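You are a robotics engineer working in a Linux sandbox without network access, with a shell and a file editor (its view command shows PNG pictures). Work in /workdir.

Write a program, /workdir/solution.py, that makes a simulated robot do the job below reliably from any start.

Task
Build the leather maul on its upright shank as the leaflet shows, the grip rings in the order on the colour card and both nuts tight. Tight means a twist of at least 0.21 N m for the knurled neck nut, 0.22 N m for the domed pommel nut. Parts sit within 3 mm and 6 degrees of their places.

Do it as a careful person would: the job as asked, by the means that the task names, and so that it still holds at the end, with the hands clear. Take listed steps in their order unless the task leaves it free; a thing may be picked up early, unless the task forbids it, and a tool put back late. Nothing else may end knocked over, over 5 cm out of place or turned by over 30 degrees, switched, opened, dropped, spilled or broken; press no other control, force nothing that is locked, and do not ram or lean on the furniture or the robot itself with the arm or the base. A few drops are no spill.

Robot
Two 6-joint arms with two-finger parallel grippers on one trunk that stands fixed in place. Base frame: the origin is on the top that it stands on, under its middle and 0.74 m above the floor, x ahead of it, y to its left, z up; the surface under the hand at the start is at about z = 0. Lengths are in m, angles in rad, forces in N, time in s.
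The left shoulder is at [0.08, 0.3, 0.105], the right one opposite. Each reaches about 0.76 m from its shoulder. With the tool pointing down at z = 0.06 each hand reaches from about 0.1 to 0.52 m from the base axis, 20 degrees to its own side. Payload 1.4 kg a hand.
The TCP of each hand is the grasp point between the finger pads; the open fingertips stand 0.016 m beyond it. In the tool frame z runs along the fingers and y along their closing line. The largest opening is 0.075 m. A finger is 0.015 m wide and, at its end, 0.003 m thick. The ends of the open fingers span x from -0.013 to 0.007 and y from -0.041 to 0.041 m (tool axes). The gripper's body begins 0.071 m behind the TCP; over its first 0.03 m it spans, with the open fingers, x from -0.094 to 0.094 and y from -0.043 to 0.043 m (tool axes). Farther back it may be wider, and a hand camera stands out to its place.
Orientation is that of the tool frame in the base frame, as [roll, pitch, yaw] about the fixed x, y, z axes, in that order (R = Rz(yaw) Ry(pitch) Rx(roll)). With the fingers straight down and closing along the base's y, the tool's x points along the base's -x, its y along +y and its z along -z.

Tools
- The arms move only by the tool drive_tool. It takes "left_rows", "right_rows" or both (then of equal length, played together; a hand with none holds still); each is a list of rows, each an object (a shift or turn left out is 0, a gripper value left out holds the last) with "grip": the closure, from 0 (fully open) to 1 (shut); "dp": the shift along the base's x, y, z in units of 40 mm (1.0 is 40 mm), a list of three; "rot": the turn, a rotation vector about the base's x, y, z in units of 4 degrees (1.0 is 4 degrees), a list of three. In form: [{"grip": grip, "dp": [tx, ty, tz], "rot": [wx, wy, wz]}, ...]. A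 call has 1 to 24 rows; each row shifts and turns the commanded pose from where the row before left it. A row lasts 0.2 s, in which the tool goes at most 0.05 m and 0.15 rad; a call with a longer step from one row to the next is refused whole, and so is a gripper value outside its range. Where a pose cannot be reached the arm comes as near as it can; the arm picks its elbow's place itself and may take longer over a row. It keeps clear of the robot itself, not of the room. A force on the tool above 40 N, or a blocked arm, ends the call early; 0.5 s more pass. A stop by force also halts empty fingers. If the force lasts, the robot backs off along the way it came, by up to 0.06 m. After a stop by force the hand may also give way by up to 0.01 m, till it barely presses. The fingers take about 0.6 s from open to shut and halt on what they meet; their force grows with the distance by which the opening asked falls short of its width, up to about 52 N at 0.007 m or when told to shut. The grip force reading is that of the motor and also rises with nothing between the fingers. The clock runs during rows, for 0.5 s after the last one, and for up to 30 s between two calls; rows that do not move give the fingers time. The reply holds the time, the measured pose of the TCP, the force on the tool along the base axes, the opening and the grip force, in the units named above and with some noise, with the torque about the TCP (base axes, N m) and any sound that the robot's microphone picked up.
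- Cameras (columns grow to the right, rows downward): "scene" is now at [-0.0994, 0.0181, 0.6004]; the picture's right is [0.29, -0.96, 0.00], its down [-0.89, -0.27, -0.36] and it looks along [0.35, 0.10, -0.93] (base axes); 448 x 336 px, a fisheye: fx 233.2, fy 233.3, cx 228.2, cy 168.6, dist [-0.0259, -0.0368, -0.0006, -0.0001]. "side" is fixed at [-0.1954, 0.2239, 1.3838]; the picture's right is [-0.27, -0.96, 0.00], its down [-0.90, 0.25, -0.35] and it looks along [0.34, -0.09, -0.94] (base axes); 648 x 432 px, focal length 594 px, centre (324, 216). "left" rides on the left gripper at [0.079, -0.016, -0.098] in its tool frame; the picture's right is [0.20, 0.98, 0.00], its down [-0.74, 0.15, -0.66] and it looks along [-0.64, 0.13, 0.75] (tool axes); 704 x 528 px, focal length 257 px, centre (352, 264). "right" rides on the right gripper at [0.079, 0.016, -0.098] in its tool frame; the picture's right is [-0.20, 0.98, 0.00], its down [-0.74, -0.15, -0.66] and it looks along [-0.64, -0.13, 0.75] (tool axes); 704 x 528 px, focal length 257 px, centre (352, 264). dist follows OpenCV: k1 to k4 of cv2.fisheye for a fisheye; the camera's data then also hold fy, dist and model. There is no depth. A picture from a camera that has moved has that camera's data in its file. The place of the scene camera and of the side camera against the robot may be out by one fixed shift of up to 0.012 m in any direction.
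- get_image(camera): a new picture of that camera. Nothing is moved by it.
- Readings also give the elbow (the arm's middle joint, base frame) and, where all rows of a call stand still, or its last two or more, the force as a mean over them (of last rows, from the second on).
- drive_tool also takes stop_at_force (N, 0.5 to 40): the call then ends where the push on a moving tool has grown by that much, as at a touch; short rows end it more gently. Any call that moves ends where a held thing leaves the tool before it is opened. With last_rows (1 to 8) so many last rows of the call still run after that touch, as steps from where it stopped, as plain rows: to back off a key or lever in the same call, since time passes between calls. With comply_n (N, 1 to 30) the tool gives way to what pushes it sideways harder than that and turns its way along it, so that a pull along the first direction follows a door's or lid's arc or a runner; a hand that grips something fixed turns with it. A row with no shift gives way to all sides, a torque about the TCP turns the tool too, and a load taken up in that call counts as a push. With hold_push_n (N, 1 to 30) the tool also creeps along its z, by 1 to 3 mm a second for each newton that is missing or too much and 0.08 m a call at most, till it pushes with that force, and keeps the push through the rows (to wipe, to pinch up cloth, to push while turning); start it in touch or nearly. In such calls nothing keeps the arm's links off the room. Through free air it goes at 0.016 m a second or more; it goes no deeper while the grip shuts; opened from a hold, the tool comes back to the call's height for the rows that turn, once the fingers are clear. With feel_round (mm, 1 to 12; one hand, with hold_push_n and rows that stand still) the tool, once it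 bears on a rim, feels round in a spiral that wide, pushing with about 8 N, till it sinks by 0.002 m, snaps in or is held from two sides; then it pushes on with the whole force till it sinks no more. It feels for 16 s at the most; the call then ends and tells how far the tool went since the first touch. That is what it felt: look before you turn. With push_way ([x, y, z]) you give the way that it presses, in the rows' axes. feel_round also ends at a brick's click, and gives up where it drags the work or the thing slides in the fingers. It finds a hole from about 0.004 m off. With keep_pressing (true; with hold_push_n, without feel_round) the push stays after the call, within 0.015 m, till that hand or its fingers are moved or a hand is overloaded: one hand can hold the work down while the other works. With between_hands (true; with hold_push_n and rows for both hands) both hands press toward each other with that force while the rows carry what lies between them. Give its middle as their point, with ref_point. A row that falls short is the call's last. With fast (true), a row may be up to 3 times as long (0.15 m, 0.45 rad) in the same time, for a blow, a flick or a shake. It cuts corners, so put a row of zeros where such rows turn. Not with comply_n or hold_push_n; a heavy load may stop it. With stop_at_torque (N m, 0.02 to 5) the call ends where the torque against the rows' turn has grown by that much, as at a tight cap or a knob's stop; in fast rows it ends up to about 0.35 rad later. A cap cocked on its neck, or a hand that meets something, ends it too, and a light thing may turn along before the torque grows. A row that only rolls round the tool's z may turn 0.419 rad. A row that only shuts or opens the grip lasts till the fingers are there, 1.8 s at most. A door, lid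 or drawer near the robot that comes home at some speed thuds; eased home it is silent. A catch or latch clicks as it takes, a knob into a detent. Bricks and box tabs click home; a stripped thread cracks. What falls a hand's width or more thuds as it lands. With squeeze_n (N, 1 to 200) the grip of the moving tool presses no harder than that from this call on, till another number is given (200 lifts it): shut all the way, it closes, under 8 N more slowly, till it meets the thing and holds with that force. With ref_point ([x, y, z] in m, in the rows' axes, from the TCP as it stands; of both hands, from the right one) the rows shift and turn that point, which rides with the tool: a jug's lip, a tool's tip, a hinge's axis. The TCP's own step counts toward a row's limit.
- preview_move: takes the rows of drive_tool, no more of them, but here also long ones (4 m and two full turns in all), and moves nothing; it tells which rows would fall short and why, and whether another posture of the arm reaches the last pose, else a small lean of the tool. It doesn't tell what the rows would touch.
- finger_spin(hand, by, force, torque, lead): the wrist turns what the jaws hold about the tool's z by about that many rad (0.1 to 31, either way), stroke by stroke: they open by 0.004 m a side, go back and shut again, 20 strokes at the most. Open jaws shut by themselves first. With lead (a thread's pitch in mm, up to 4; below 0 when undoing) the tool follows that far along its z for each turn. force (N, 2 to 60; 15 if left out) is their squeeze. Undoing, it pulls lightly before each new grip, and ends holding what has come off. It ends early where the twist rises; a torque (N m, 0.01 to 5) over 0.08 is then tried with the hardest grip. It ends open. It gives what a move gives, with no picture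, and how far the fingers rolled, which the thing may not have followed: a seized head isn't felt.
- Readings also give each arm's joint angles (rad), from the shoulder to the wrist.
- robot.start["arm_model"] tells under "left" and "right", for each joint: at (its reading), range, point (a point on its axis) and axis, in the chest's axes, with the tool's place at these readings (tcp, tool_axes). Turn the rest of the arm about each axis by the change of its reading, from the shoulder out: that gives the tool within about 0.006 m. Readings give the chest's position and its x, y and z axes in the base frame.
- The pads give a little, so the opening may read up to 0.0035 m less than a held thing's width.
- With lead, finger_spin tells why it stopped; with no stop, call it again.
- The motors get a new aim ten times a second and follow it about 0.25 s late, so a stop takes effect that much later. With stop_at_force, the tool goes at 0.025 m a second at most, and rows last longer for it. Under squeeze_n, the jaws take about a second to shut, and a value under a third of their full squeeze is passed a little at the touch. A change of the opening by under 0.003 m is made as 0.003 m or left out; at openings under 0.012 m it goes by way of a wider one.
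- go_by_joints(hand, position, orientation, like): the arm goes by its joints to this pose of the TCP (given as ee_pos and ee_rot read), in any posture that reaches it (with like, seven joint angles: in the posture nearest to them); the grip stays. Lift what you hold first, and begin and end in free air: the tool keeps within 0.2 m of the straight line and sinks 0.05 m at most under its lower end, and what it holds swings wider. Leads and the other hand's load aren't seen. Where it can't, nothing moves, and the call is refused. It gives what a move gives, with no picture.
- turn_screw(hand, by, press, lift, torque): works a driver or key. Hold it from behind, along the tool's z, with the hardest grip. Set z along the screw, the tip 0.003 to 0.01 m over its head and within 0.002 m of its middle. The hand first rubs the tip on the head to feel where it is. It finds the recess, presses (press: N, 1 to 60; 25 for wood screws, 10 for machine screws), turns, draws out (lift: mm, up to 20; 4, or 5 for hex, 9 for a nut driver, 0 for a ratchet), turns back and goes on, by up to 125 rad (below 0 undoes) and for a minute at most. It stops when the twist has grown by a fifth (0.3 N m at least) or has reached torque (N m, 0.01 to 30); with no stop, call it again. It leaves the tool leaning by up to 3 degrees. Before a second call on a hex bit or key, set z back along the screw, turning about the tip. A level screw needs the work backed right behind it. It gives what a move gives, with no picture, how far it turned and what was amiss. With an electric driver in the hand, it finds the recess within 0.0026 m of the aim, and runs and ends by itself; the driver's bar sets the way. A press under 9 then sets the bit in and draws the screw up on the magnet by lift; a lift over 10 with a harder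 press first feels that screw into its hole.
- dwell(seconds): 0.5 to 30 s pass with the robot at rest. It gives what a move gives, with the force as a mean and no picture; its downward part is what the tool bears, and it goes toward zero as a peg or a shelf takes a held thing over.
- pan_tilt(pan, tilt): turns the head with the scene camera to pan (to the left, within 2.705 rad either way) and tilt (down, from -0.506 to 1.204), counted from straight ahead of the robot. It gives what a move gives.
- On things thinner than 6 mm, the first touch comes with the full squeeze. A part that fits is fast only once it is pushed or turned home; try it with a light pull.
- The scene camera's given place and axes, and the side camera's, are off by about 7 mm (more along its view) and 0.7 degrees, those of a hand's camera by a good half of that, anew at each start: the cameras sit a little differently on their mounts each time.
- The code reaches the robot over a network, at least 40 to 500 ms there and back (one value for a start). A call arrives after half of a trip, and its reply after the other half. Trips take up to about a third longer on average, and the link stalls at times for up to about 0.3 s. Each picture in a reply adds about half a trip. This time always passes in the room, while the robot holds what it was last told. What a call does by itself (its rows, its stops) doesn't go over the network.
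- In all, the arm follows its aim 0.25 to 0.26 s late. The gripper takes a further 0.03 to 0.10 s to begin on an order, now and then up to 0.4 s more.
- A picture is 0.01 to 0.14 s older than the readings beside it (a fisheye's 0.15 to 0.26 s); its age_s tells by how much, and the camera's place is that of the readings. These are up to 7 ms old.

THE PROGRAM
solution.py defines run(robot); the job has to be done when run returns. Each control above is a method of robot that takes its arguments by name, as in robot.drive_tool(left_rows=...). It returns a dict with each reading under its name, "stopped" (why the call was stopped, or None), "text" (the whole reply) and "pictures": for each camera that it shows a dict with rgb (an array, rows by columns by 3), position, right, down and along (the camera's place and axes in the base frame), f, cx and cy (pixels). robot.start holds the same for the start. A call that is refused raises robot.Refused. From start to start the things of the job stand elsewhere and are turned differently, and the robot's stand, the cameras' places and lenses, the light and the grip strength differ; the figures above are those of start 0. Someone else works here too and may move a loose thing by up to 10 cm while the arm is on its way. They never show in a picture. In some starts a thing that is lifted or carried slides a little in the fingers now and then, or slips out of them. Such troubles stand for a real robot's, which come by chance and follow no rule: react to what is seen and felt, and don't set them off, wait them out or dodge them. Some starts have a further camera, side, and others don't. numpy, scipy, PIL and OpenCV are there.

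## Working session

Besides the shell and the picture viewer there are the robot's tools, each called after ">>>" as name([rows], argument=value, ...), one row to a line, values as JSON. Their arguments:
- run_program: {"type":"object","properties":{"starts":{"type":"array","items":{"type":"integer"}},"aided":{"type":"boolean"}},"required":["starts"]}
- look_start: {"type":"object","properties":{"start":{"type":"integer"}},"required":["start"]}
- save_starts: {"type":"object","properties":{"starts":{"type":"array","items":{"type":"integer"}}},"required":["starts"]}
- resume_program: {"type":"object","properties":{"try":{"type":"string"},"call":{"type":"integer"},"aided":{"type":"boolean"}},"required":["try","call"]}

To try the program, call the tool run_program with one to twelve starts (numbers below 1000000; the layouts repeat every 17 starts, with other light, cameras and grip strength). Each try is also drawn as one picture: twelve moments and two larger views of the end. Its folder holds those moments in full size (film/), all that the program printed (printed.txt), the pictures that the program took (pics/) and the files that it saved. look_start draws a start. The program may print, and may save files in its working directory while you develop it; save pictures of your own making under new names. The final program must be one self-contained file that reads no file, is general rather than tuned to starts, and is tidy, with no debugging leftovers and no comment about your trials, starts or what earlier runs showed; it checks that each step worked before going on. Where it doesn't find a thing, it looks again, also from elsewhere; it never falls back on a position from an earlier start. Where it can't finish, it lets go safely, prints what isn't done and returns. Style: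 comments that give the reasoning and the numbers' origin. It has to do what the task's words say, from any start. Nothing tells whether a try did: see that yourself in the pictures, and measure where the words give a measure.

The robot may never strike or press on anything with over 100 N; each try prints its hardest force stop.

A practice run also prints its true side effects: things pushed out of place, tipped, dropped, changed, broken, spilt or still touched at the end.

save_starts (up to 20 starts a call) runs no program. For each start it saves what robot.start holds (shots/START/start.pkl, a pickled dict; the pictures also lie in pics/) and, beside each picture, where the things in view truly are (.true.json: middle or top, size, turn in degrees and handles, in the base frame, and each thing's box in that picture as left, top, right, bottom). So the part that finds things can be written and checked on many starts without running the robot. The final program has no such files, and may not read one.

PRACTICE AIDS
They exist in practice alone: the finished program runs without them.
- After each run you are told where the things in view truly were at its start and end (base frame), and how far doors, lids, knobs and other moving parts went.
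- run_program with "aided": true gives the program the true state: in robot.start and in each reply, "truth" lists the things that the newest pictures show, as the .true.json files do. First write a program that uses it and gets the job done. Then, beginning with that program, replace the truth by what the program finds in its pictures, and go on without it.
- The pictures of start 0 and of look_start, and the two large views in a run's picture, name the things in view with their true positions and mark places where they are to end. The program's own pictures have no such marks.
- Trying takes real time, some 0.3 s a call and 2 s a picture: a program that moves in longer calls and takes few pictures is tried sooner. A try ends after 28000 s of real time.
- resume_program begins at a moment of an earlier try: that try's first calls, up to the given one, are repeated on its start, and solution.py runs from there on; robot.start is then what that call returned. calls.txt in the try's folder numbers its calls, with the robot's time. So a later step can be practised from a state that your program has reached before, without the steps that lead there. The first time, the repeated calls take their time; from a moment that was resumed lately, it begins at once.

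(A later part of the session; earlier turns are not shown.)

```bash
cd /workdir/src; cat p4_map.py p5_move.py
```

```text
from p3_see import *  # build


# ---------------------------------------------------------------------------- the map

class Sighting:
    """One part in one hand picture. `ray` (camera axes) points at its bore, or where none
    shows at its middle; `level` is that point's share of the part's height."""

    def __init__(self, view, shape, centre, fit):
        top, bore = view.bore(centre + UP * shape.middle)
        if not bore and shape is not HEAD:
            as_pommel, pommel_fit = view.fit(POMMEL, view.p + (centre - view.p) * POMMEL.radius / shape.radius)
            if pommel_fit > fit:
                shape, centre, fit = POMMEL, as_pommel, pommel_fit
        self.arm, self.q, self.shape, self.fit = view.arm, view.q, shape, fit
        self.level = 1 if bore else 0.5
        self.ray = unit(((top if bore else centre) - view.p) @ view.R)
        self.angles = np.array([shape.radius, bore]) / norm(centre - view.p)
        self.colour = view.colour_of(shape, centre)
        self.locate(shape)

    def locate(self, shape):
        """Place, range, radius and bore that follow if such a part stands on the table."""
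        eye, axes = self.arm.camera(self.q)
        ray = axes @ self.ray
        self.range = (eye[2] - shape.height * self.level) / max(-ray[2], 0.1)
        self.xy = (eye + ray * self.range)[:2]
        self.radius, self.bore = self.angles * norm(at_height(self.xy, shape.middle) - eye)


class Thing:
    """A loose part on the table. Its place is expected within `doubt` of `anchor`."""

    def __init__(self, xy, shape, doubt):
        self.xy, self.shape = xy, shape
        self.anchor, self.doubt = xy, doubt
        self.sightings = []
        self.known = False                # whether its colour, too, has told its shape

    def typical(self, feature):
        """Median of a feature over the five nearest sightings."""
        return np.median([feature(s) for s in sorted(self.sightings, key=lambda s: s.range)[:5]], 0)

    def unlike(self, shape):
        """Squared misfit of the measured sizes to a shape. The outline is good to 1.5 mm and
        the bore to 0.6 mm; in a dark part the bore does not always show."""
        bores = [s.bore for s in self.sightings if s.bore]
        holed = len(bores) / len(self.sightings)
        cost = min(((self.typical(lambda s: s.radius) - shape.radius) / 0.0015) ** 2, 4 if shape is NECK_NUT else 25)
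        cost += 20 * abs(self.typical(lambda s: s.shape is HEAD) - (shape is HEAD))
        if not shape.bore:
            return cost + 12 * holed
        return cost + (min(((np.median(bores) - shape.bore) / 0.0006) ** 2, 9) if bores else 0) + 4 * (1 - holed)


# Colours as tones less that of white paper.
BRASS = np.array([0.35, 0.17, -0.52])
STEEL = np.zeros(3)


def unlike_colour(colour, shape, wanted):
    """Squared misfit of a part's colour. Hue is steady from view to view; its strength is not,
    least of all in metal, whose brightness tells nothing."""
    if wanted is None:
        return 0
    hue, miss = unit(chroma(wanted)), chroma(colour - wanted)
    strength = miss @ hue
    leeway = 0.06 + norm(chroma(wanted)) * (0.25 if shape is RING else 0.45)
    cost = (norm(miss - strength * hue) / (0.07 if shape is NECK_NUT else 0.035 + 0.1 * leeway)) ** 2
    cost += (strength / leeway) ** 2
    # The table, against which the parts' brightness is taken, has 0.5 of the paper's tone.
    return cost + (shape is RING) * (((colour - wanted).mean() - 0.45) / 0.4) ** 2


class Map(Room):
    """The room as the cameras find it. The parts on the table serve as landmarks, from which
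    the true kinematics of both arms are estimated along with the parts' places."""

    def __init__(self, start):
        super().__init__(start)
        self.landmarks = []               # the things, and those that have since left their place
        self.table_colour = None
        self.white = self.colours = None  # the card's paper, and the colour of each part in ORDER
        self.looks = {arm: 0 for arm in self.arms}
        self.fingers = {arm: [] for arm in self.arms}      # corners in tool axes, and rays to them

    def add(self, thing):
        self.things.append(thing)
        self.landmarks.append(thing)

    def outlines(self, view):
        """Shape, centre, fit and score of the round things in a picture that stand on free table."""
        found = []
        for score, size, start in view.round_things():
            if score < 0.45 or self.box_distance(at_height(start, 0)) < 0.006:
                continue
            if any(norm(start - place) < shape.radius + 0.7 * size.radius for shape, place in found):
                continue
            fits = []
            for shape in [HEAD] if size is HEAD else [RING, WIDE_WASHER]:
                centre, fit = view.fit(shape, start)
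                # The fit takes the range from the size; for a true part that agrees with the table's.
                size_error = abs(np.log(norm(centre - view.p) / norm(start - view.p)))
                if fit > 0.35 and size_error < 0.25 and view.shows(view.outline(shape.points + centre)[1], 0).all():
                    fits.append((fit - 2 * size_error, shape, centre, fit))
            if fits:
                _, shape, centre, fit = max(fits, key=lambda item: item[0])
                found.append((shape, start))
                yield shape, centre, fit, score

    def add_overview(self, view):
        """The head's camera is too coarse to tell parts apart, but shows where to look."""
        for shape, centre, fit, _ in self.outlines(view):
            place = view.p + (centre - view.p) * (view.p[2] - shape.middle) / (view.p[2] - centre[2])
            if fit > 0.5 and self.distance(place[None])[0] > 0.02:
                self.add(Thing(place[:2], shape, 0.04))

    def add_fingers(self, view):
        rays = [(view.arm.finger(side)[0], view.finger_ray(side)) for side in (1, -1)]
        if all(ray is not None for _, ray in rays):
            self.fingers[view.arm] = rays
            self.adjust()

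    def read_card(self, view):
        """Take the rings' colours from the card; False if its stripes do not all show cleanly."""
        near = np.r_[self.card.xy, self.card.yaw] + grid(*[np.linspace(-1, 1, 21)] * 2, [-0.04, 0, 0.04]) * [0.02, 0.02, 1]
        pose = best_pose([view], stripes_template(0.003), near)[0]
        pose, score = best_pose([view], stripes_template(0.0015), pose + grid(*[np.linspace(-1, 1, 7)] * 3) * [0.002, 0.002, 0.03])
        card = Sign(pose[:2], pose[2], CARD_SIZE)
        across = STRIPE_MIDDLE + np.linspace(-0.024, 0.024, 13)
        stripes = sample(view.tone, view.project(card.face(across, STRIPES[:, None])))
        paper = np.median(sample(view.tone, view.project(card.face(0.05, STRIPES))), 0)
        colours = np.median(stripes, 1)
        uneven = np.percentile(contrast(stripes, colours[:, None]), 80, axis=1).max()
        note('card', score, uneven, colours - paper)  # dev
        if score < 0.5 or uneven > 0.15:
            return False
        self.white = chroma(paper) - view.table_colour
        self.colours = [None, BRASS, STEEL, *(colours - paper), BRASS, BRASS]
        return True

    def assign(self, first):
        """The thing for each place in ORDER from `first` on; None where none fits."""
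        things = [t for t in self.things if t.sightings]
        costs = np.full((len(ORDER) - first, len(things) + len(ORDER)), 25.0)
        for j, thing in enumerate(things):
            colour = thing.typical(lambda s: s.colour) - self.white
            costs[:, j] = [thing.unlike(shape) + unlike_colour(colour, shape, wanted)
                           for shape, wanted in zip(ORDER[first:], self.colours[first:])]
        chosen = [things[j] if j < len(things) else None for j in linear_sum_assignment(costs)[1]]
        self.costs = costs[linear_sum_assignment(costs)]  # dev
        for shape, thing in zip(ORDER[first:], chosen):
            if thing:
                thing.shape, thing.known = shape, True
        return chosen

    def match(self, view, sightings):
        """The thing that each sighting shows, or None. Until an arm is calibrated its camera is
        turned by an unknown few degrees, so the turn that explains the most is taken."""
        things = [None] * len(sightings)
        if not sightings or not self.things:
            return things
        doubt = max(5 * 0.6 ** self.looks[view.arm], 0.4) * DEG
        turns = grid(*[np.linspace(-2, 2, 15)] * 3)
        rays = np.array([s.ray for s in sightings]) @ np.swapaxes(rot(turns * doubt) @ view.R, 1, 2)
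        rises = np.array([[t.shape.height * s.level for t in self.things] for s in sightings])
        toward = at_height(np.array([[t.xy for t in self.things]] * len(sightings)), rises) - view.p
        vague = np.array([0.002 if t.sightings else 0.008 for t in self.things])
        miss = norm(rays[:, :, None] - unit(toward)) / np.hypot(0.35 * doubt, vague / norm(toward))
        best = miss[np.argmax(np.exp(-0.5 * miss.min(2) ** 2).sum(1) - 0.15 * (turns ** 2).sum(1))]
        for i, j in zip(*linear_sum_assignment(np.minimum(best, 2.5))):
            if best[i, j] < 2.5:
                things[i] = self.things[j]
        return things

    def add_look(self, view):
        """Take in a hand's picture; returns the things seen in it."""
        outlines = list(self.outlines(view))
        sightings = [Sighting(view, *outline[:3]) for outline in outlines]
        things = self.match(view, sightings)
        for sighting, thing in zip(sightings, things):
            if thing:
                thing.sightings.append(sighting)
        self.looks[view.arm] += sum(map(bool, things)) >= 3
        self.adjust()
        view.p, view.R = view.arm.camera(view.q)
        seen = []
        for sighting, thing, (*_, score) in zip(sightings, things, outlines):
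            if not thing or sighting not in thing.sightings:
                thing = self.discover(sighting) if score > 0.55 else None
            if thing:
                seen.append(thing)
        return seen

    def discover(self, sighting):
        sighting.locate(sighting.shape)
        thing = Thing(sighting.xy, sighting.shape, 0.1)
        thing.sightings.append(sighting)
        if min(map(thing.unlike, ORDER)) > 6 or not sighting.bore and sighting.fit < 0.55:
            return None
        # Two parts cannot share a place: the one that was here has been moved, or was misplaced.
        self.things = [t for t in self.things if norm(t.xy - thing.xy) > 0.025]
        self.add(thing)
        return thing

    def adjust(self):
        """Least squares over all sightings for the arms' errors and the landmarks' places."""
        count = len(Arm.SPREAD)
        x = np.concatenate([arm.errors for arm in self.arms] + [t.xy for t in self.landmarks])
        prior = np.concatenate([Arm.USUAL] * 2 + [t.anchor for t in self.landmarks])
        stiffness = np.concatenate([Arm.SPREAD] * 2 + [[t.doubt] * 2 for t in self.landmarks]) ** -2.0
        terms = [self._terms(arm, k * count) for k, arm in enumerate(self.arms)]
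        for _ in range(8):
            normal, pull = np.diag(stiffness), stiffness * (prior - x)
            for term in terms:
                miss, slopes, weight = term(x)
                normal += (slopes.T * weight) @ slopes
                pull -= (slopes.T * weight) @ miss
            step = np.linalg.solve(normal, pull)
            x += step
            if abs(step).max() < 1e-5:
                break
        for k, arm in enumerate(self.arms):
            arm.errors = x[k * count:(k + 1) * count]
        for thing, xy in zip(self.landmarks, x[2 * count:].reshape(-1, 2)):
            thing.xy = xy
            for sighting in thing.sightings:
                sighting.locate(thing.shape)
            # A sighting that stays far off shows another part, or this one after a move.
            thing.sightings = [s for s in thing.sightings if norm(s.xy - xy) < 0.003 + 0.015 * s.range]
            if thing.sightings and not thing.known:
                thing.shape = min(ORDER, key=lambda shape: thing.unlike(shape) - (shape is RING))

    def _terms(self, arm, first):
        """A function that gives this arm's residuals, their slopes and their weights."""
        count = len(Arm.SPREAD)
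        pairs = [(i, s) for i, t in enumerate(self.landmarks) for s in t.sightings if s.arm is arm]
        index = np.array([i for i, _ in pairs], int)
        q = np.array([s.q for _, s in pairs]).reshape(-1, 6)
        heights = np.array([self.landmarks[i].shape.height * s.level for i, s in pairs])
        rays = np.array([s.ray for _, s in pairs] + [ray for _, ray in self.fingers[arm]]).reshape(-1, 3)
        corners = np.array([corner for corner, _ in self.fingers[arm]]).reshape(-1, 3)
        # A bore is found to 0.4 px, which is 0.0015 rad; an outline or a finger to twice that.
        noise = np.array([0.0015 / s.level for _, s in pairs] + [0.003] * len(corners))

        def misses(errors, xy):
            eye, axes = arm.camera(q, errors)
            to_parts = np.einsum("nj,njk->nk", at_height(xy, heights) - eye, axes)
            to_fingers = (corners - arm.eye - errors[14:17]) @ rot(errors[17:20]) @ arm.eye_axes
            return (unit(np.vstack([to_parts, to_fingers])) - rays) / noise[:, None]

        def term(x):
            errors, xy = x[first:first + count], x[2 * count:].reshape(-1, 2)[index]
            miss = misses(errors, xy)
            slopes = np.zeros(miss.shape + x.shape)
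            for i, step in enumerate(1e-6 * np.eye(count)):
                slopes[..., first + i] = (misses(errors + step, xy) - miss) / 1e-6
            for i, step in enumerate(1e-6 * np.eye(2)):
                slopes[np.arange(len(q)), :, 2 * count + 2 * index + i] = (misses(errors, xy + step) - miss)[:len(q)] / 1e-6
            # Sightings far outside the rest count less.
            weight = 1 / (1 + (norm(miss) / max(2, 2 * np.median([0, *norm(miss)]))) ** 2)
            weight[len(q):] = 1
            return miss.ravel(), slopes.reshape(-1, len(x)), np.repeat(weight, 3)

        return term
from p4_map import *  # build


# ---------------------------------------------------------------------------- moving

class Mover:
    """Drives the arms along free paths."""

    MARGIN = 0.02      # the soft joints leave the tool up to about a centimetre off its path

    def __init__(self, robot, room):
        self.robot, self.room = robot, room

    def drive(self, arm, rows, **options):
        """Play the rows; returns why they were cut short, or None."""
        for first in range(0, len(rows), 24):
            reply = self.robot.drive_tool(**{arm.hand + "_rows": rows[first:first + 24]}, **options)
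            for each in self.room.arms:
                each.read(reply)
            if reply["stopped"]:
                return reply["stopped"]
        return None

    def follow(self, arm, postures, **options):
        """Go through the postures, one row each, and come to rest. The rows count from where
        the arm is read, so whatever the command was ahead of it (friction, load) is kept."""
        p, R = arm.fk(np.vstack([arm.q, postures]))
        turns = rotvec(R[1:] @ np.swapaxes(R[:-1], 1, 2))
        rows = [{"dp": (shift / 0.04).tolist(), "rot": (angle / (4 * DEG)).tolist()}
                for shift, angle in zip(np.diff(p, axis=0), turns)]
        return self.drive(arm, rows + [{}], **options)

    def grip(self, arm, gap, squeeze=None):
        options = {"squeeze_n": squeeze} if squeeze else {}
        self.drive(arm, [{"grip": float(np.clip(1 - gap / FULL_GAP, 0, 1))}], **options)

    def slide(self, arm, p, R, step=0.015):
        """Straight to the true pose p, R, by `step` a row."""
        p0, R0 = arm.tool()
        angle = rotvec(R @ R0.T)
        count = int(max(norm(p - p0) / step, norm(angle) / 0.1)) + 1
        part = np.arange(1, count + 1)[:, None] / count
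        postures, room = arm.solve(p0 + part * (p - p0), rot(part * angle) @ R0)
        if room[-1] < -0.02:
            raise Trouble(f"the {arm.hand} arm cannot reach there")
        stopped = self.follow(arm, postures)
        if stopped:
            raise Trouble(f"the {arm.hand} arm was stopped ({stopped})")

    def settle(self, arm, p, R, within, tries=5):
        """Repeat the last bit of a move until friction has let the tool arrive."""
        for _ in range(tries):
            if norm(arm.tool()[0] - p) < within:
                return True
            self.slide(arm, p, R)
        return norm(arm.tool()[0] - p) < within

    def route(self, arm, goal):
        """Postures through which straight joint moves lead to the goal, or None."""
        ends = np.array([arm.q, goal])
        at_ends = self.room.clearance(arm, ends) - 0.002

        def free(a, b):
            q = a + np.linspace(0, 1, 34)[1:-1, None, None] * (b - a)
            # Close to an end that is itself tight, the path only has to gain space gradually.
            needed = (at_ends + 0.04 * norm(q[..., None, :] - ends)).min(-1)
            return (self.room.clearance(arm, q) > np.minimum(needed, self.MARGIN)).all(0)

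        if free(ends[:1], ends[1:])[0]:
            return [goal]
        detour = norm(arm.poses - ends[0]) + norm(arm.poses - goal)
        vias = arm.poses[np.argsort(detour)[:1500:3]]
        vias = vias[self.room.clearance(arm, vias) > 1.5 * self.MARGIN][:200]
        from_start, to_goal = [], []
        for first in range(0, len(vias), 20):
            some = vias[first:first + 20]
            a, b = free(ends[0], some), free(some, goal)
            if (a & b).any():
                return [some[np.argmax(a & b)], goal]
            from_start += list(some[a])
            to_goal += list(some[b])
        for via in from_start[:15] if to_goal else []:
            joined = free(via, np.array(to_goal[:20]))
            if joined.any():
                return [via, to_goal[np.argmax(joined)], goal]
        return None

    def travel(self, arm, goal):
        """Go to the posture by a free route; False if there is none."""
        route = self.route(arm, goal)
        for q in route or []:
            p, R = arm.fk(np.linspace(arm.q, q, 30))
            length = norm(np.diff(p, axis=0)).max() * 29
            angle = norm(rotvec(R[1:] @ np.swapaxes(R[:-1], 1, 2))).max() * 29
            # Easing in and out peaks at pi/2 of the mean step; a row allows 0.05 m and 0.15 rad.
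            count = int(np.pi / 2 * max(length / 0.04, angle / 0.14)) + 1
            eased = (1 - np.cos(np.pi * np.arange(1, count + 1) / count)) / 2
            stopped = self.follow(arm, arm.q + eased[:, None] * (q - arm.q))
            if stopped:
                raise Trouble(f"the {arm.hand} arm was stopped on its way ({stopped})")
        return route is not None

    def go(self, arm, goal):
        """Travel to the posture, with the other arm moved aside if it is in the way."""
        if self.travel(arm, goal):
            return
        other = self.room.other(arm)
        self.make_way(other, np.linspace(arm.q, goal, 8))
        if not self.travel(arm, goal):
            raise Trouble(f"the {arm.hand} arm finds no free way")

    def rests(self, arm):
        """Postures with the hand drawn back over its own foot; the first points a little outward."""
        bearing = np.sign(arm.foot[1]) * np.array([25, 45, 65, 85, 5, -15]) * DEG
        p = arm.foot + np.c_[0.15 * np.cos(bearing), 0.15 * np.sin(bearing), np.full(6, 0.27)]
        return arm.solve(p, aim(bearing, np.full(6, 45 * DEG)))[0]

    def make_way(self, arm, postures):
        """Get this arm clear of the postures that the other one is about to take."""
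        centres = self.room.other(arm).balls(postures)[0].reshape(-1, 3)
        radii = np.tile(self.room.other(arm).balls()[1], len(postures))
        choices = np.vstack([arm.q, self.rests(arm)])
        apart = np.array([(cdist(centres, c) - r - radii[:, None]).min() for c, r in map(arm.balls, choices)])
        for k in np.argsort(-np.minimum(apart, 0.05), kind="stable"):
            if k == 0 or self.travel(arm, choices[k]):
                return

    def park(self, arm):
        return any(norm(arm.q - q) < 0.1 or self.travel(arm, q) for q in self.rests(arm))

    def go_to_best(self, arm, postures, merit, share=lambda q: 1):
        """Travel to the free posture with the most merit. `share` tells how much of a posture's
        merit holds; it is slow, so only the most promising ones are asked."""
        order = np.argsort(-merit)[:min(400, np.count_nonzero(merit > 0))]
        if len(order):
            order = order[self.room.clearance(arm, postures[order]) > 0.03]
        ranked = []
        for k in order[:80]:
            if len(ranked) > 3 and merit[k] < ranked[0][0]:
                break
            ranked = sorted(ranked + [(merit[k] * share(postures[k]), k)], reverse=True)
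            ranked = [item for item in ranked if item[0] > 0]
        return any(self.travel(arm, postures[k]) for _, k in ranked[:5])
```

```bash
cd /workdir/src; cat p6_look.py dev_note.py
```

```text
from p5_move import *  # build


# ---------------------------------------------------------------------------- finding things

# Places on the table that one of the arms can reach, 4 cm apart.
CELLS = at_height(grid(np.arange(0, 0.62, 0.04), np.arange(-0.64, 0.65, 0.04)), 0.005)


class Finder(Mover):
    """Moves the cameras about and keeps the map up to date."""

    def picture(self, arm):
        return self.robot.get_image(camera=arm.hand)["pictures"][arm.hand]

    def view(self, arm):
        return View(self.picture(arm), arm, self.room.table_colour)

    def overview(self, pan=0.0, tilt=1.0):
        self.robot.pan_tilt(pan=pan, tilt=tilt)
        # The fisheye's picture is up to 0.26 s old, so the head has to rest first.
        self.robot.dwell(seconds=0.5)
        return View(self.robot.get_image(camera="scene")["pictures"]["scene"], None, self.room.table_colour)

    def raise_hands(self):
        """Nothing is known of the table yet, so the hands go straight up and then back."""
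        for arm in self.room.arms:
            self.grip(arm, FULL_GAP)
            self.slide(arm, at_height(arm.tool()[0], 0.27), aim(0.0, 38 * DEG), step=0.03)
            self.slide(arm, *arm.tool(self.rests(arm)[0]), step=0.03)

    def find_fixtures(self):
        """The shank's plate, the card and the leaflet, roughly, from the head's camera."""
        far = np.arange(0.25, 0.76, 0.012), np.arange(-0.7, 0.71, 0.012), np.arange(-60, 61, 4) * DEG
        near = np.arange(0.12, 0.55, 0.008), np.arange(-0.5, 0.51, 0.008), np.arange(-90, 90, 15) * DEG
        wanted = [(Box, PLATE, plate_template(PLATE, 0.008), grid(*near)),
                  (Sign, CARD_SIZE, sign_template(CARD_SIZE, 0.012), grid(*far)),
                  (Sign, LEAFLET_SIZE, sign_template(LEAFLET_SIZE, 0.012), grid(*far))]
        best, views = [(0, None)] * 3, []
        for pan, tilt in ((0, 1.0), (0.5, 0.9), (-0.5, 0.9), (0, 0.7)):
            views.append(self.overview(pan, tilt))
            self.room.table_colour = views[0].table_colour
            for k, (kind, size, template, poses) in enumerate(wanted):
                pose, score = best_pose(views[-1:], template, poses)
                if score > best[k][0]:
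                    best[k] = score, kind(pose[:2], pose[2], size)
            note('fixtures', [(round(s, 2), b.xy, round(b.yaw / DEG)) for s, b in best])  # dev
            if min(score for score, _ in best) > 0.6:
                break
        for name, (score, _) in zip(("shank", "colour card", "leaflet"), best):
            if score < 0.45:
                raise Trouble(f"the {name} was not found")
        self.room.plate, self.room.card, self.room.leaflet = (box for _, box in best)
        self.room.add_overview(views[0])

    def scan(self, arm, points, weights, used):
        """Look from where the most of these weighted points show well, and unlike the `used`
        postures. Returns the picture and how well each point showed, or None."""
        def quality(q):
            framed, rays = arm.frames(q, points)
            steep = -unit(rays)[..., 2]
            # Within 0.3 m a ring is over 27 px wide; at 0.5 m, or under 25 degrees, its bore is lost.
            return framed * np.clip((0.5 - norm(rays)) / 0.2, 0, 1) * np.clip((steep - 0.42) / 0.2, 0, 1)

        def share(q):
            worth = quality(q) * weights
            counted = worth > 0.02 * worth.max()
            return worth[counted] @ self.room.in_sight(arm, q, points[counted]) / worth.sum()

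        postures = arm.poses[:2000]
        merit = quality(postures) @ weights
        for q in used:
            merit[norm(postures - q) < 0.5] = 0
        if not self.go_to_best(arm, postures, merit, share):
            return None
        used.append(arm.q)
        picture = self.picture(arm)
        seen = self.room.add_look(View(picture, arm, self.room.table_colour))
        note('scan', arm.hand, len(seen), 'of', len(self.room.things))  # dev
        return picture, quality(arm.q) * self.room.in_sight(arm, arm.q, points)

    def survey(self):
        """Calibrate each arm on seven pictures of the parts, then refine the fixtures' places."""
        room, views = self.room, []
        boxes = room.plate, room.card, room.leaflet
        edges = [sign.face(np.array([-0.4, 0, 0.4]) * sign.size[1], 0.005) for sign in boxes[1:]]
        marks = np.vstack([[at_height(t.xy, 0.005) for t in (*room.things, room.plate)], *edges])
        points = np.vstack([marks, CELLS])
        for arm in room.arms:
            weights = np.r_[np.ones(len(marks)), 0.04 * np.exp(-(norm(CELLS[:, :2] - room.plate.xy) / 0.35) ** 2)]
            used, pictures = [], []
            while len(used) < 7 or room.looks[arm] < 5 and len(used) < 12:
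                picture, shown = self.scan(arm, points, weights, used) or (None, None)
                if picture is None:
                    break
                pictures.append(picture)
                weights *= 1 - 0.5 * shown
            if room.looks[arm] < 3:
                raise Trouble(f"the {arm.hand} hand sees too few parts to be calibrated")
            # In the median of the pictures only the fingers stay sharp.
            room.add_fingers(View(dict(pictures[0], rgb=np.median([p["rgb"] for p in pictures], 0)), arm, room.table_colour))
            views += [(picture, arm) for picture in pictures]
            self.park(arm)
        views = [View(picture, arm, room.table_colour) for picture, arm in views]
        for box, template in zip(boxes, (plate_template, sign_template, sign_template)):
            pose = np.r_[box.xy, box.yaw]
            for slack, span in ((0.006, 0.036), (0.003, 0.006), (0.0015, 0.002)):
                around = grid(*[np.linspace(-span, span, 13)] * 2, np.linspace(-1, 1, 7) * min(span / box.size[1] * 2, 0.2))
                pose, score = best_pose(views, template(box.size, slack), pose + around)
            note('refined', score, (pose[:2] - box.xy) * 1e3, (pose[2] - box.yaw) / DEG, pose[:2] * 1e3)  # dev
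            box.xy, box.yaw = pose[:2], pose[2]
        note('fingers', [len(f) for f in room.fingers.values()])  # dev

    def look_at(self, arm, points, merit, used=()):
        """Take the arm to where all the points are in view. `merit` rates lines of sight."""
        framed, rays = arm.frames(arm.poses, points)
        merit = framed.all(1) * merit(rays.mean(1)) * (1 - 0.05 * norm(arm.poses - arm.q))
        for q in used:
            merit[norm(arm.poses - q) < 0.6] = 0
        return self.go_to_best(arm, arm.poses, merit, lambda q: self.room.in_sight(arm, q, points).all())

    def read_card(self):
        room = self.room
        corners = room.card.face(np.array([-0.04, 0.06, -0.04, 0.06]), np.array([0.02, 0.02, 0.13, 0.13]))
        facing = unit(np.cross(corners[2] - corners[0], corners[1] - corners[0]))
        for arm in sorted(room.arms, key=lambda arm: norm(arm.foot[:2] - room.card.xy)):
            used = []
            while len(used) < 3 and self.look_at(arm, corners, lambda ray: unit(ray) @ facing * 0.2 / np.maximum(norm(ray), 0.2), used):
                used.append(arm.q)
                if room.read_card(self.view(arm)):
                    return
            self.park(arm)
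        raise Trouble("the colour card could not be read")

    def find(self, index, near=None):
        """The part for this place in the order. If the map has none, the table is searched:
        first `near` where one was lost, then wherever the head's camera shows something new."""
        room = self.room
        unseen = np.ones(len(CELLS))
        used = {arm: [] for arm in room.arms}
        for look in range(24):
            thing = room.assign(index)[0]
            note('assign', room.costs.round(0))  # dev
            if thing:
                return thing
            if look % 8 == (0 if near is None else 2):
                for arm in room.arms:
                    self.park(arm)
                for pan in (0, 0.6, -0.6)[:1 + 2 * (look > 2)]:
                    room.add_overview(self.overview(pan, 1.1))
            hints = [t for t in room.things if not t.sightings]
            weights = np.exp(-(norm(CELLS[:, :2] - room.plate.xy) / 0.4) ** 2)
            if near is not None:
                weights += 10 * np.exp(-(norm(CELLS[:, :2] - near) / 0.12) ** 2)
            points = np.vstack([CELLS, *(at_height(t.xy, 0.005) for t in hints)])
            weights = np.r_[weights * unseen, np.full(len(hints), 30)]
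            focus = weights @ points / weights.sum()
            # The nearer arm takes two looks out of three.
            arm = sorted(room.arms, key=lambda arm: norm(arm.foot - focus))[look % 3 == 2]
            self.park(room.other(arm))
            _, shown = self.scan(arm, points, weights, used[arm]) or (None, np.zeros(len(points)))
            unseen *= 1 - 0.85 * shown[:len(CELLS)]
            ruled_out = [t for t, well in zip(hints, shown[len(CELLS):]) if well > 0.5 and not t.sightings]
            room.things = [t for t in room.things if t not in ruled_out]
        raise Trouble(f"the {ORDER[index].name} is nowhere to be seen")
import numpy as np
np.set_printoptions(precision=2,suppress=True,linewidth=190)
CLOCK=[0,0]; NOTES=[]; QUIET=[False]
def note(*a):
    a=[(round(float(x),3) if isinstance(x,(float,np.floating)) else x) for x in a]
    s=f'[{CLOCK[0]:.0f}s #{CLOCK[1]}] '+' '.join(str(x).replace('\n','') for x in a); NOTES.append(s)
    if not QUIET[0]: print(s)
import pickle,cv2
TRUTH=[None]; DUMPS=[]; LAST={}
def _pack(view):
    return dict(p=view.p,R=view.R,f=view.f,centre=view.centre,hand=view.arm.hand,q=view.q,pic=LAST.get('n'),truth=TRUTH[0],clock=tuple(CLOCK))
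def dump(view,arm,room,rod,part,rise):
    p,R=arm.tool(view.q if view.arm is arm else None)
    DUMPS.append(dict(_pack(view),kind='align',worker=arm.hand,tool=(p,R),gap=arm.gap,shape=arm.load.shape.name,load=(arm.load.centre.copy(),arm.load.axes.copy()),xy=room.plate.xy.copy(),built=room.built,rod=rod,part=part,rise=rise))
def dump_seat(view,room,index,shift):
    DUMPS.append(dict(_pack(view),kind='seat',xy=room.plate.xy.copy(),index=index,shift=shift))
def true_state(b,arm):
    if not LAST.get('aided'): return
    T=b.robot.get_image(camera=arm.hand).get('truth') or []
    sh=[t for t in T if 'shank' in t['name']]; hi=[t for t in T if t['centre'][2]>.21]
    if sh and hi:
        p,R=arm.tool(); h=np.cross(R[:,1],[0,0,1]); d=np.array(hi[0]['centre'])-[*sh[0]['centre'][:2],.211+arm.load.shape.middle]
        note('   TRUE along,side,up',np.array([d@h,d@R[:,1],d[2]])*1e3,'tilt',hi[0]['tilt'],'model up',((p+R@arm.load.centre)[2]-.211-arm.load.shape.middle)*1e3)
class Log:
    def __init__(s,robot):
        s.r=robot; s.start=robot.start; s.Refused=robot.Refused; s.log=[('start',{},s.strip(robot.start))]; LAST['aided']='truth' in robot.start; LAST['n']=0
    def strip(s,r):
        r=dict(r); r['pictures']={c:{k:v for k,v in p.items() if k!='rgb'} for c,p in r.get('pictures',{}).items()}; return r
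    def __getattr__(s,n):
        f=getattr(s.r,n)
        def g(**kw):
            r=f(**kw); s.log.append((n,kw,s.strip(r))); CLOCK[0]=r.get('clock',CLOCK[0]); CLOCK[1]+=1
            if r.get('pictures'): LAST['n']+=1; TRUTH[0]=r.get('truth')
            ex=[l for l in r.get('text','').split('\n') if l and not l.startswith(('clock','left_','right_','chest','head pan')) and 'joints allow' not in l]
            if ex and n!='get_image': note('   !',n,' '.join(ex)[:300])
            return r
        return g
def logged(fn):
    def run(robot):
        import traceback
        L=Log(robot); QUIET[0]=True
        try: fn(L)
        except Exception: note(traceback.format_exc().replace('\n',' | ')); print(traceback.format_exc()[-900:])
        finally:
            pickle.dump(L.log,open('log.pkl','wb')); pickle.dump(DUMPS,open('dumps.pkl','wb')); open('notes.txt','w').write('\n'.join(NOTES)+'\n'); print('end',CLOCK,LAST['n'])
    return run
```

```bash
cd /workdir/src; cat p7_job.py
```

```text
from p6_look import *  # build


# ---------------------------------------------------------------------------- the job

FINGERTIPS = np.array([0, 0, 0.015])      # the point between the fingertips, in tool axes
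HOVER = 0.010                             # a part is lined up this far over the shank's tip
# The tool cannot stand upright as high as the tip, and from 35 degrees on its camera comes too
# near the table at a flat part. So parts are taken at a slant, and threaded at the same one.
SLANTS = np.array([30, 35, 25]) * DEG
HEAD_SLANTS = np.array([55, 50, 45, 40, 35, 30]) * DEG
ANY_SLANTS = np.array([30, 20, 10, 0, -10, -20, -30]) * DEG


class Load:
    """A part in a hand; `centre` and `axes` are its pose in tool axes."""

    def __init__(self, shape, centre, axes):
        self.shape, self.centre, self.axes = shape, centre, axes


def heading(R):
    """The level direction in which a tool with a level closing line leans."""
    return np.cross(R[..., 1], UP)


def opening(shape):
    return min(2 * shape.radius + 0.02, FULL_GAP)


class Builder(Finder):
    """Takes the parts, threads them on the shank and tightens the nuts."""

    def __init__(self, robot):
        super().__init__(robot, Map(robot.start))
        self.done = 0                     # parts that are on the shank, nuts only once tight
        self.lost_at = None

    # ---- planning

    def rate(self, arm, xy, path, yaw, pitch, shape, touching):
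        """Merit of taking the fingertips through `path`, pairs of (back from xy, height), for
        each yaw and pitch. It is above 0 if the joints have room and nothing is touched."""
        R = aim(yaw, pitch)
        points = np.array([at_height(xy, z) - back * heading(R) for back, z in path])
        q, room = arm.solve(points - R @ FINGERTIPS, R)
        free = self.room.clearance(arm, q, opening(shape), touching, alone=True)
        return np.minimum((room - 0.05) / 0.25, (free - 0.001) / 0.015).min(0).clip(None, 1)

    def best_yaws(self, arm, xy, path, pitches, shape, touching):
        """For each pitch the best yaw, as square to the arm as may be, and its merit."""
        aside = np.arange(-84, 85, 7) * DEG
        yaws = np.arctan2(*(xy - arm.foot[:2])[::-1]) + aside
        merit = self.rate(arm, xy, path, *grid(yaws, pitches).T, shape, touching).reshape(len(yaws), -1)
        merit *= 1 - 0.15 * abs(aside[:, None])
        return yaws[merit.argmax(0)], merit.max(0)

    def at_table(self, arm, xy, shape, pitches, touching):
        return self.best_yaws(arm, xy, [(0, shape.hold + rise) for rise in (0, 0.03, 0.06)], pitches, shape, touching)

    def at_shank(self, arm, shape, pitches):
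        over = TIP + HOVER + shape.hold
        path = [(0.07, over + 0.01), (0, over + 0.005), (0.07, max(TIP - 0.06, self.room.built + shape.hold))]
        # Whether the fingers clear the rod is seen to when the part is let down.
        return self.best_yaws(arm, self.room.plate.xy, path, pitches, shape, self.room.plate)

    def direct_plan(self, xy, shape, touching):
        """Merit, arm, pitch and the yaws at table and shank for taking a part straight to its place."""
        pitches, plans = HEAD_SLANTS if shape is HEAD else SLANTS, []
        for arm in self.room.arms:
            there, take = self.at_table(arm, xy, shape, pitches, touching)
            here, thread = self.at_shank(arm, shape, pitches)
            merit = np.minimum(take, thread) * (1 - 0.08 * np.arange(len(pitches)))
            k = merit.argmax()
            plans.append((merit[k], arm, pitches[k], there[k], here[k]))
        return max(plans, key=lambda plan: plan[0])

    def free_spot(self, arm, shape, pitch, skip=None):
        """Where this arm can set a part down so that it can then be taken to the shank, and the yaw."""
        # Between the arms' feet and the shank there is sure to be table.
        spots = grid(np.arange(0.14, 0.43, 0.02), np.arange(-0.34, 0.35, 0.02))
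        space = self.room.distance(at_height(spots, 0), skip) - shape.radius
        order = np.argsort(norm(spots - self.room.plate.xy) + 0.5 * abs(norm(spots - arm.foot[:2]) - 0.3) - 2 * space.clip(0, 0.05))
        for xy in spots[order][space[order] > 0.025][:90:3]:
            yaw, merit = self.at_table(arm, xy, shape, [pitch], skip or True)
            if merit[0] > 0.2 and self.direct_plan(xy, shape, skip or True)[0] > 0.3:
                return xy, yaw[0]
        return None

    # ---- taking and setting down

    def holds(self, arm):
        """The pads give up to 3.5 mm; a part taken off its middle leaves a narrower gap."""
        return bool(arm.load) and -0.004 < arm.gap - 2 * arm.load.shape.radius < 0.002

    def take(self, arm, index, thing, yaw, pitch):
        """Grip the part and lift it a little, after a last look at it from above."""
        room, shape, R = self.room, thing.shape, aim(yaw, pitch)
        down = at_height(thing.xy, shape.hold) - R @ FINGERTIPS
        postures = arm.solve(down + np.array([[0.0], [0.06]]) * UP, np.array([R, R]))[0]
        self.make_way(room.other(arm), postures)
        self.grip(arm, opening(shape))
        self.go(arm, postures[1])
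        seen = room.add_look(self.view(arm))
        if thing not in seen:
            room.things, self.lost_at = [t for t in room.things if t is not thing], thing.xy
            raise Trouble(f"the {shape.name} is no longer where it was")
        if room.assign(index)[0] is not thing and thing.shape is not RING:
            raise Trouble(f"from close by that is not the {shape.name}")
        # This last sighting shares most of its errors with the posture that follows.
        centre = at_height(thing.sightings[-1].xy, shape.middle)
        down = at_height(centre, shape.hold) - R @ FINGERTIPS
        self.slide(arm, down + 0.025 * UP, R)
        self.settle(arm, down + 0.025 * UP, R, 0.002, 2)
        self.slide(arm, down, R, step=0.008)
        self.settle(arm, down, R, 0.001, 3)
        note('take', shape.name, arm.hand, round(yaw / DEG), round(pitch / DEG), 'off', (arm.tool()[0] - down) * 1e3, 'map', (thing.xy - centre[:2]) * 1e3)  # dev
        if arm.tool()[0][2] > down[2] + 0.004:
            raise Trouble(f"the fingers do not get down beside the {shape.name}")
        room.things, self.lost_at = [t for t in room.things if t is not thing], thing.xy
        self.grip(arm, 0, squeeze=45 if shape is HEAD else 30)
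        p, R = arm.tool()
        arm.load = Load(shape, (centre - p) @ R * [1, 0, 1], R.T)
        if self.holds(arm):
            self.slide(arm, p + 0.04 * UP, R)
        note('gap', arm.gap * 1e3)  # dev
        if not self.holds(arm):
            raise Trouble(f"the {shape.name} is not in the fingers")

    def set_down(self, arm, xy, yaw, pitch):
        """Stand the part on the table, and look at it there."""
        shape, R = arm.load.shape, aim(yaw, pitch)
        down = at_height(xy, shape.middle) - R @ arm.load.centre
        postures = arm.solve(down + np.array([[0.0], [0.05]]) * UP, np.array([R, R]))[0]
        self.make_way(self.room.other(arm), postures)
        self.go(arm, postures[1])
        self.slide(arm, down + 0.012 * UP, R)
        self.settle(arm, down + 0.012 * UP, R, 0.002, 2)
        self.slide(arm, down - 0.002 * UP, R, step=0.004)
        self.grip(arm, opening(shape))
        arm.load, self.lost_at = None, xy
        self.slide(arm, down + 0.06 * UP, R)
        self.room.add_look(self.view(arm))

    def relay(self, index, thing):
        """Move a part that cannot go straight to the shank to where it can."""
        plans = []
        for arm in self.room.arms:
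            yaws, merits = self.at_table(arm, thing.xy, thing.shape, ANY_SLANTS, thing)
            plans += [(merit, arm, yaw, pitch) for merit, yaw, pitch in zip(merits, yaws, ANY_SLANTS) if merit > 0]
        for _, arm, yaw, pitch in sorted(plans, key=lambda plan: -plan[0])[:6]:
            spot = self.free_spot(arm, thing.shape, pitch, thing)
            if spot:
                note('relay', thing.xy, spot[0])  # dev
                self.take(arm, index, thing, yaw, pitch)
                self.set_down(arm, *spot, pitch)
                return True
        return False

    # ---- threading

    def post_watcher(self, arm, hover, R):
        """Bring the other hand's camera to where it will see part and rod from the side."""
        watcher, now = self.room.other(arm), arm.q
        tip, side = at_height(self.room.plate.xy, TIP), R[:, 1]
        points = tip + np.array([[0, 0, -0.03], [0, 0, 0.025]])

        def merit(ray):
            square = abs(unit(ray[:, :2]) @ side[:2])
            slope = np.arcsin(-unit(ray)[:, 2])
            return (square > 0.6) * square * np.exp(-((norm(ray) - 0.17) / 0.15) ** 2 - ((slope - 0.25) / 0.5) ** 2)

        def share(q):
            # The place is judged as if the working arm were at the shank already.
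            arm.q = arm.solve(hover, R)[0]
            lower = arm.solve(hover - 0.08 * UP, R)[0]
            good = self.room.clearance(watcher, q) > 0.04 and self.room.in_sight(watcher, q, points, 0.09).all()
            arm.q = lower
            good = good and self.room.clearance(watcher, q) > 0.04
            arm.q = now
            return float(good)

        framed, rays = watcher.frames(watcher.poses, points)
        merits = framed.all(1) * merit(rays.mean(1)) * (1 - 0.03 * norm(watcher.poses - watcher.q))
        return watcher if self.go_to_best(watcher, watcher.poses, merits, share) else None

    def misalignment(self, arm, watcher):
        """The level shift that brings the part over the rod. Each camera measures the rod
        against the part across its own line of sight, so its calibration drops out."""
        room, load = self.room, arm.load
        rows, wanted, places = [], [], []
        for viewer in filter(None, (watcher, arm)):
            view = self.view(viewer)
            p, R = arm.tool(view.q if viewer is arm else None)
            centre = p + R @ load.centre
            across = view.across(centre)
            rod, clarity = view.rod(room.plate.xy, max(room.built + 0.003, TIP - 0.035), 0.007)
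            part = 0.0                     # the fingers centre the part in their own camera's view
            if viewer is watcher:
                fingers = [p + arm.finger(side) @ R.T for side in (1, -1)]
                near_finger = min(fingers, key=lambda corners: norm(corners.mean(0) - view.p))
                shifts = grid(np.arange(-0.008, 0.0081, 0.00025), np.arange(-0.008, 0.0081, 0.0005))
                tilts = np.arange(-12, 13, 4) * DEG
                scores = np.array([view.seek(centre + load.shape.points @ (R @ turn(1, tilt) @ load.axes).T,
                                             shifts @ [across, UP], [near_finger]) for tilt in tilts])
                scores -= (norm(shifts) / 0.008) ** 2 * 0.05 + (tilts[:, None] / (12 * DEG)) ** 2 * 0.04
                tilt, k = np.unravel_index(scores.argmax(), scores.shape)
                part, self.rise = shifts[k]
                note('   part', shifts[k] * 1e3, tilts[tilt] / DEG, scores.max())  # dev
            note('   rod', viewer.hand, rod * 1e3, clarity, 'range', norm(centre - view.p))  # dev
            rows.append(across[:2])
            places.append(rod)
            wanted.append(rod - part + across[:2] @ (room.plate.xy - centre[:2]))
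            dump(view, arm, room, rod, part, self.rise)  # dev
        if not watcher:
            rows.append(heading(R)[:2])
            places.append(0)
            wanted.append(rows[-1] @ (room.plate.xy - centre[:2]))
        room.plate.xy = room.plate.xy + 0.5 * np.linalg.solve(rows, places)
        return at_height(np.linalg.solve(rows, wanted), 0)

    def thread(self, arm, yaw, pitch):
        """Bring the part over the shank, line it up and start it down the rod."""
        room, shape, R = self.room, arm.load.shape, aim(yaw, pitch)
        hover = at_height(room.plate.xy, TIP + HOVER + shape.middle) - R @ arm.load.centre
        behind = hover - 0.07 * heading(R) + 0.008 * UP
        watcher = self.post_watcher(arm, hover, R)
        self.go(arm, arm.solve(behind, R)[0])
        self.settle(arm, behind, R, 0.003, 2)
        self.slide(arm, hover, R)
        # The pommel's blind hole takes only the first 4 mm of the rod.
        depth = 0.008 if shape is POMMEL else 0.012
        self.rise = 0
        for bias in 0.0015 * np.array([[0, 0], [0, 0], [1, 0], [-1, 0], [0, 1], [0, -1]]):
            for _ in range(3):
                self.settle(arm, hover, R, 0.0015, 3)
                shift = self.misalignment(arm, watcher)
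                hover = at_height(arm.tool()[0] + shift, hover[2])
                note('align', shift * 1e3)  # dev
                if norm(shift) < 0.004:
                    break
            touch = hover - HOVER * UP + bias @ [heading(R), R[:, 1]]
            self.settle(arm, touch + 0.006 * UP, R, 0.0006, 5)
            note('aimed', (arm.tool()[0] - touch) * 1e3)  # dev
            true_state(self, arm)  # dev
            self.slide(arm, touch - depth * UP, R, step=0.0016)
            sunk = touch[2] - arm.tool()[0][2]
            note('sunk', sunk * 1e3, (arm.tool()[0] - touch) * 1e3, arm.force)  # dev
            if not self.holds(arm):
                raise Trouble(f"the {shape.name} left the fingers")
            if sunk > (0.0015 if shape is POMMEL else 0.006):
                return touch, R
            self.slide(arm, hover + (depth - sunk) * UP, R, step=0.005)
        raise Trouble(f"the {shape.name} does not go on the shank")

    def let_down(self, arm, touch, R):
        """Take the part as far down as the gripper's body allows, and let it slide the rest."""
        shape, pitch = arm.load.shape, np.arccos(-R[2, 2])
        # The body begins 0.086 behind the fingertips; from 53 degrees on it passes behind the rod.
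        depth = min(TIP - self.room.built - 0.002, 1 if pitch > 53 * DEG else 0.07 / np.cos(pitch) - 0.005 + shape.hold)
        while touch[2] - arm.tool()[0][2] < depth - 0.004:
            before = arm.tool()[0][2]
            self.slide(arm, at_height(touch, max(before - 0.03, touch[2] - depth)), R, step=0.006)
            if before - arm.tool()[0][2] < 0.002 or norm(arm.force) > 15:
                break
        note('let down', (touch[2] - arm.tool()[0][2]) * 1e3, depth * 1e3, arm.force)  # dev

    def orbit(self, arm, centre, point, yaws, pitch, **options):
        """Swing the hand round the upright through `centre`, where it keeps its own `point`."""
        yaws = np.linspace(*yaws, int(abs(yaws[1] - yaws[0]) / 0.13) + 2)[1:]
        R = aim(yaws, np.full(len(yaws), pitch))
        return self.follow(arm, arm.solve(centre - R @ point, R)[0], **options)

    def let_go(self, arm):
        """Open and draw back level, which takes the fingers off the rod."""
        self.grip(arm, FULL_GAP)
        arm.load = None
        p, R = arm.tool()
        self.slide(arm, p - 0.07 * heading(R) + 0.005 * UP, R)

    def height_seen(self, view, index):
        """How far over its seat the part shows on the shank, and how clearly."""
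        shape = ORDER[index]
        centre = at_height(self.room.plate.xy, SEATS[index] + shape.middle)
        shifts = grid(np.arange(-0.004, 0.0041, 0.0005), np.arange(-0.012, TIP - SEATS[index], 0.0005))
        scores = view.seek(centre + shape.points, shifts @ [view.across(centre), UP], keep=lambda rim: rim[:, 2] > centre[2] - 0.002)
        dump_seat(view, self.room, index, shifts[scores.argmax()])  # dev
        return shifts[scores.argmax(), 1], scores.max()

    def mount(self, index):
        """Get one part from the table onto the shank."""
        shape = ORDER[index]
        thing = self.find(index, self.lost_at)
        merit, arm, pitch, there, here = self.direct_plan(thing.xy, shape, thing)
        note('plan', index, shape.name, thing.xy, merit, arm.hand)  # dev
        if merit < 0.15 and self.relay(index, thing):
            return False
        if merit <= 0:
            raise Trouble(f"the {shape.name} is out of reach")
        self.take(arm, index, thing, there, pitch)
        if shape is POMMEL:
            here = self.swing(arm, TIP + shape.hold, pitch, shape)[0]
        self.lost_at = self.room.plate.xy
        touch, R = self.thread(arm, here, pitch)
        if shape is POMMEL:
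            # A first turn while it is pressed on lets the thread catch.
            p, R = arm.tool()
            self.orbit(arm, p + R @ arm.load.centre, arm.load.centre, self.swing(arm, TIP + shape.hold, pitch, shape), pitch)
        else:
            self.let_down(arm, touch, R)
        self.let_go(arm)
        rise, clarity = self.height_seen(self.view(arm), index)
        note('seated', rise * 1e3, clarity)  # dev
        self.room.built, self.lost_at = SEATS[index + 1], None
        return True

    # ---- tightening

    def swing(self, arm, height, pitch, shape):
        """First and last yaw of the longest free clockwise swing round the shank, 110 degrees at most."""
        xy = self.room.plate.xy
        yaws = np.arctan2(*(xy - arm.foot[:2])[::-1]) + np.arange(90, -91, -5) * DEG
        merit = self.rate(arm, xy, [(0, height), (0, height + 0.012), (0.02, height)], yaws, np.full(len(yaws), pitch), shape, self.room.plate)
        for count in range(23, 1, -1):
            worst = np.array([merit[k:k + count].min() - 0.001 * abs(k + count / 2 - 18.5) for k in range(len(yaws) - count + 1)])
            if worst.max() > 0.3:
                return yaws[[worst.argmax(), worst.argmax() + count - 1]]
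        return yaws[[18, 18]]

    def tighten(self, index):
        """Run a nut down and tighten it, by swinging a hand round it stroke after stroke."""
        room, shape = self.room, ORDER[index]
        point = np.array([0, 0, 0.007])
        centre = at_height(room.plate.xy, SEATS[index] + shape.middle + 0.004)
        plans = [(arm, pitch, self.swing(arm, centre[2] - 0.005, pitch, shape))
                 for pitch in np.array([55, 50, 45, 40]) * DEG for arm in room.arms]
        arm, pitch, yaws = max(plans, key=lambda plan: round((plan[2][0] - plan[2][1]) / DEG) - 20 * abs(norm(centre - plan[0].foot) - 0.33))
        note('tighten', arm.hand, pitch / DEG, yaws / DEG)  # dev
        R = aim(np.linspace(*yaws, 7), np.full(7, pitch))
        self.make_way(room.other(arm), arm.solve(centre - R @ point, R)[0])
        start, R = centre - R[0] @ point, R[0]
        middle = aim(yaws.mean(), pitch)
        self.grip(arm, opening(shape))
        self.go(arm, arm.solve(centre - middle @ point - 0.06 * heading(middle) + 0.01 * UP, middle)[0])
        self.slide(arm, centre - middle @ point, middle)
        torques, tight = [], 0
        while tight < 3:
            if len(torques) * (yaws[0] - yaws[1]) > 11 * 2 * np.pi:
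                raise Trouble(f"the {shape.name} does not get tight")
            ahead = heading(arm.tool()[1])
            self.orbit(arm, centre, point, (yaws[0] - (yaws[0] - np.arctan2(ahead[1], ahead[0]) + 1) % (2 * np.pi) + 1, yaws[0]), pitch)
            self.settle(arm, start, R, 0.0015, 3)
            self.grip(arm, 0, squeeze=200)
            gap = arm.gap
            stopped = self.orbit(arm, centre, point, yaws, pitch)
            torques.append(arm.torque[2])
            note('stroke', gap * 1e3, arm.torque, arm.force, (arm.tool()[0] + arm.tool()[1] @ point - centre) * 1e3, stopped)  # dev
            tight = tight + 1 if torques[-1] - np.median(torques[:5]) > 0.22 else tight
            self.grip(arm, opening(shape))
        self.let_go(arm)
        rise, clarity = self.height_seen(self.view(arm), index)
        note('seated', rise * 1e3, clarity)  # dev

    # ---- the whole

    def recover(self):
        """After a fault: get the hands empty and into free space."""
        for arm in self.room.arms:
            if self.holds(arm):
                pitch = np.arccos(-arm.tool()[1][2, 2])
                spot = self.free_spot(arm, arm.load.shape, pitch)
                self.set_down(arm, *spot, pitch)
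            else:
                arm.load = None
                self.grip(arm, FULL_GAP)
                p, R = arm.tool()
                if p[2] < 0.06:
                    self.slide(arm, at_height(p, 0.08), R)
                elif norm(p[:2] - self.room.plate.xy) < 0.04:
                    self.let_go(arm)

    def build(self):
        self.raise_hands()
        self.find_fixtures()
        self.survey()
        self.read_card()
        for index, shape in enumerate(ORDER):
            for attempt in range(10):
                try:
                    if self.mount(index):
                        break
                except Trouble as trouble:
                    print(f"Trying again: {trouble}.")
                    self.recover()
            else:
                raise Trouble(f"the {shape.name} could not be put on")
            if shape in (NECK_NUT, POMMEL):
                self.tighten(index)
            self.done += 1


def run(robot):
    builder = Builder(robot)
    try:
        builder.build()
    except (Trouble, robot.Refused) as trouble:
        print(f"Stopped: {trouble}. Not done: {', '.join(shape.name for shape in ORDER[builder.done:])}.")
    for arm in builder.room.arms:
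        builder.park(arm)
```

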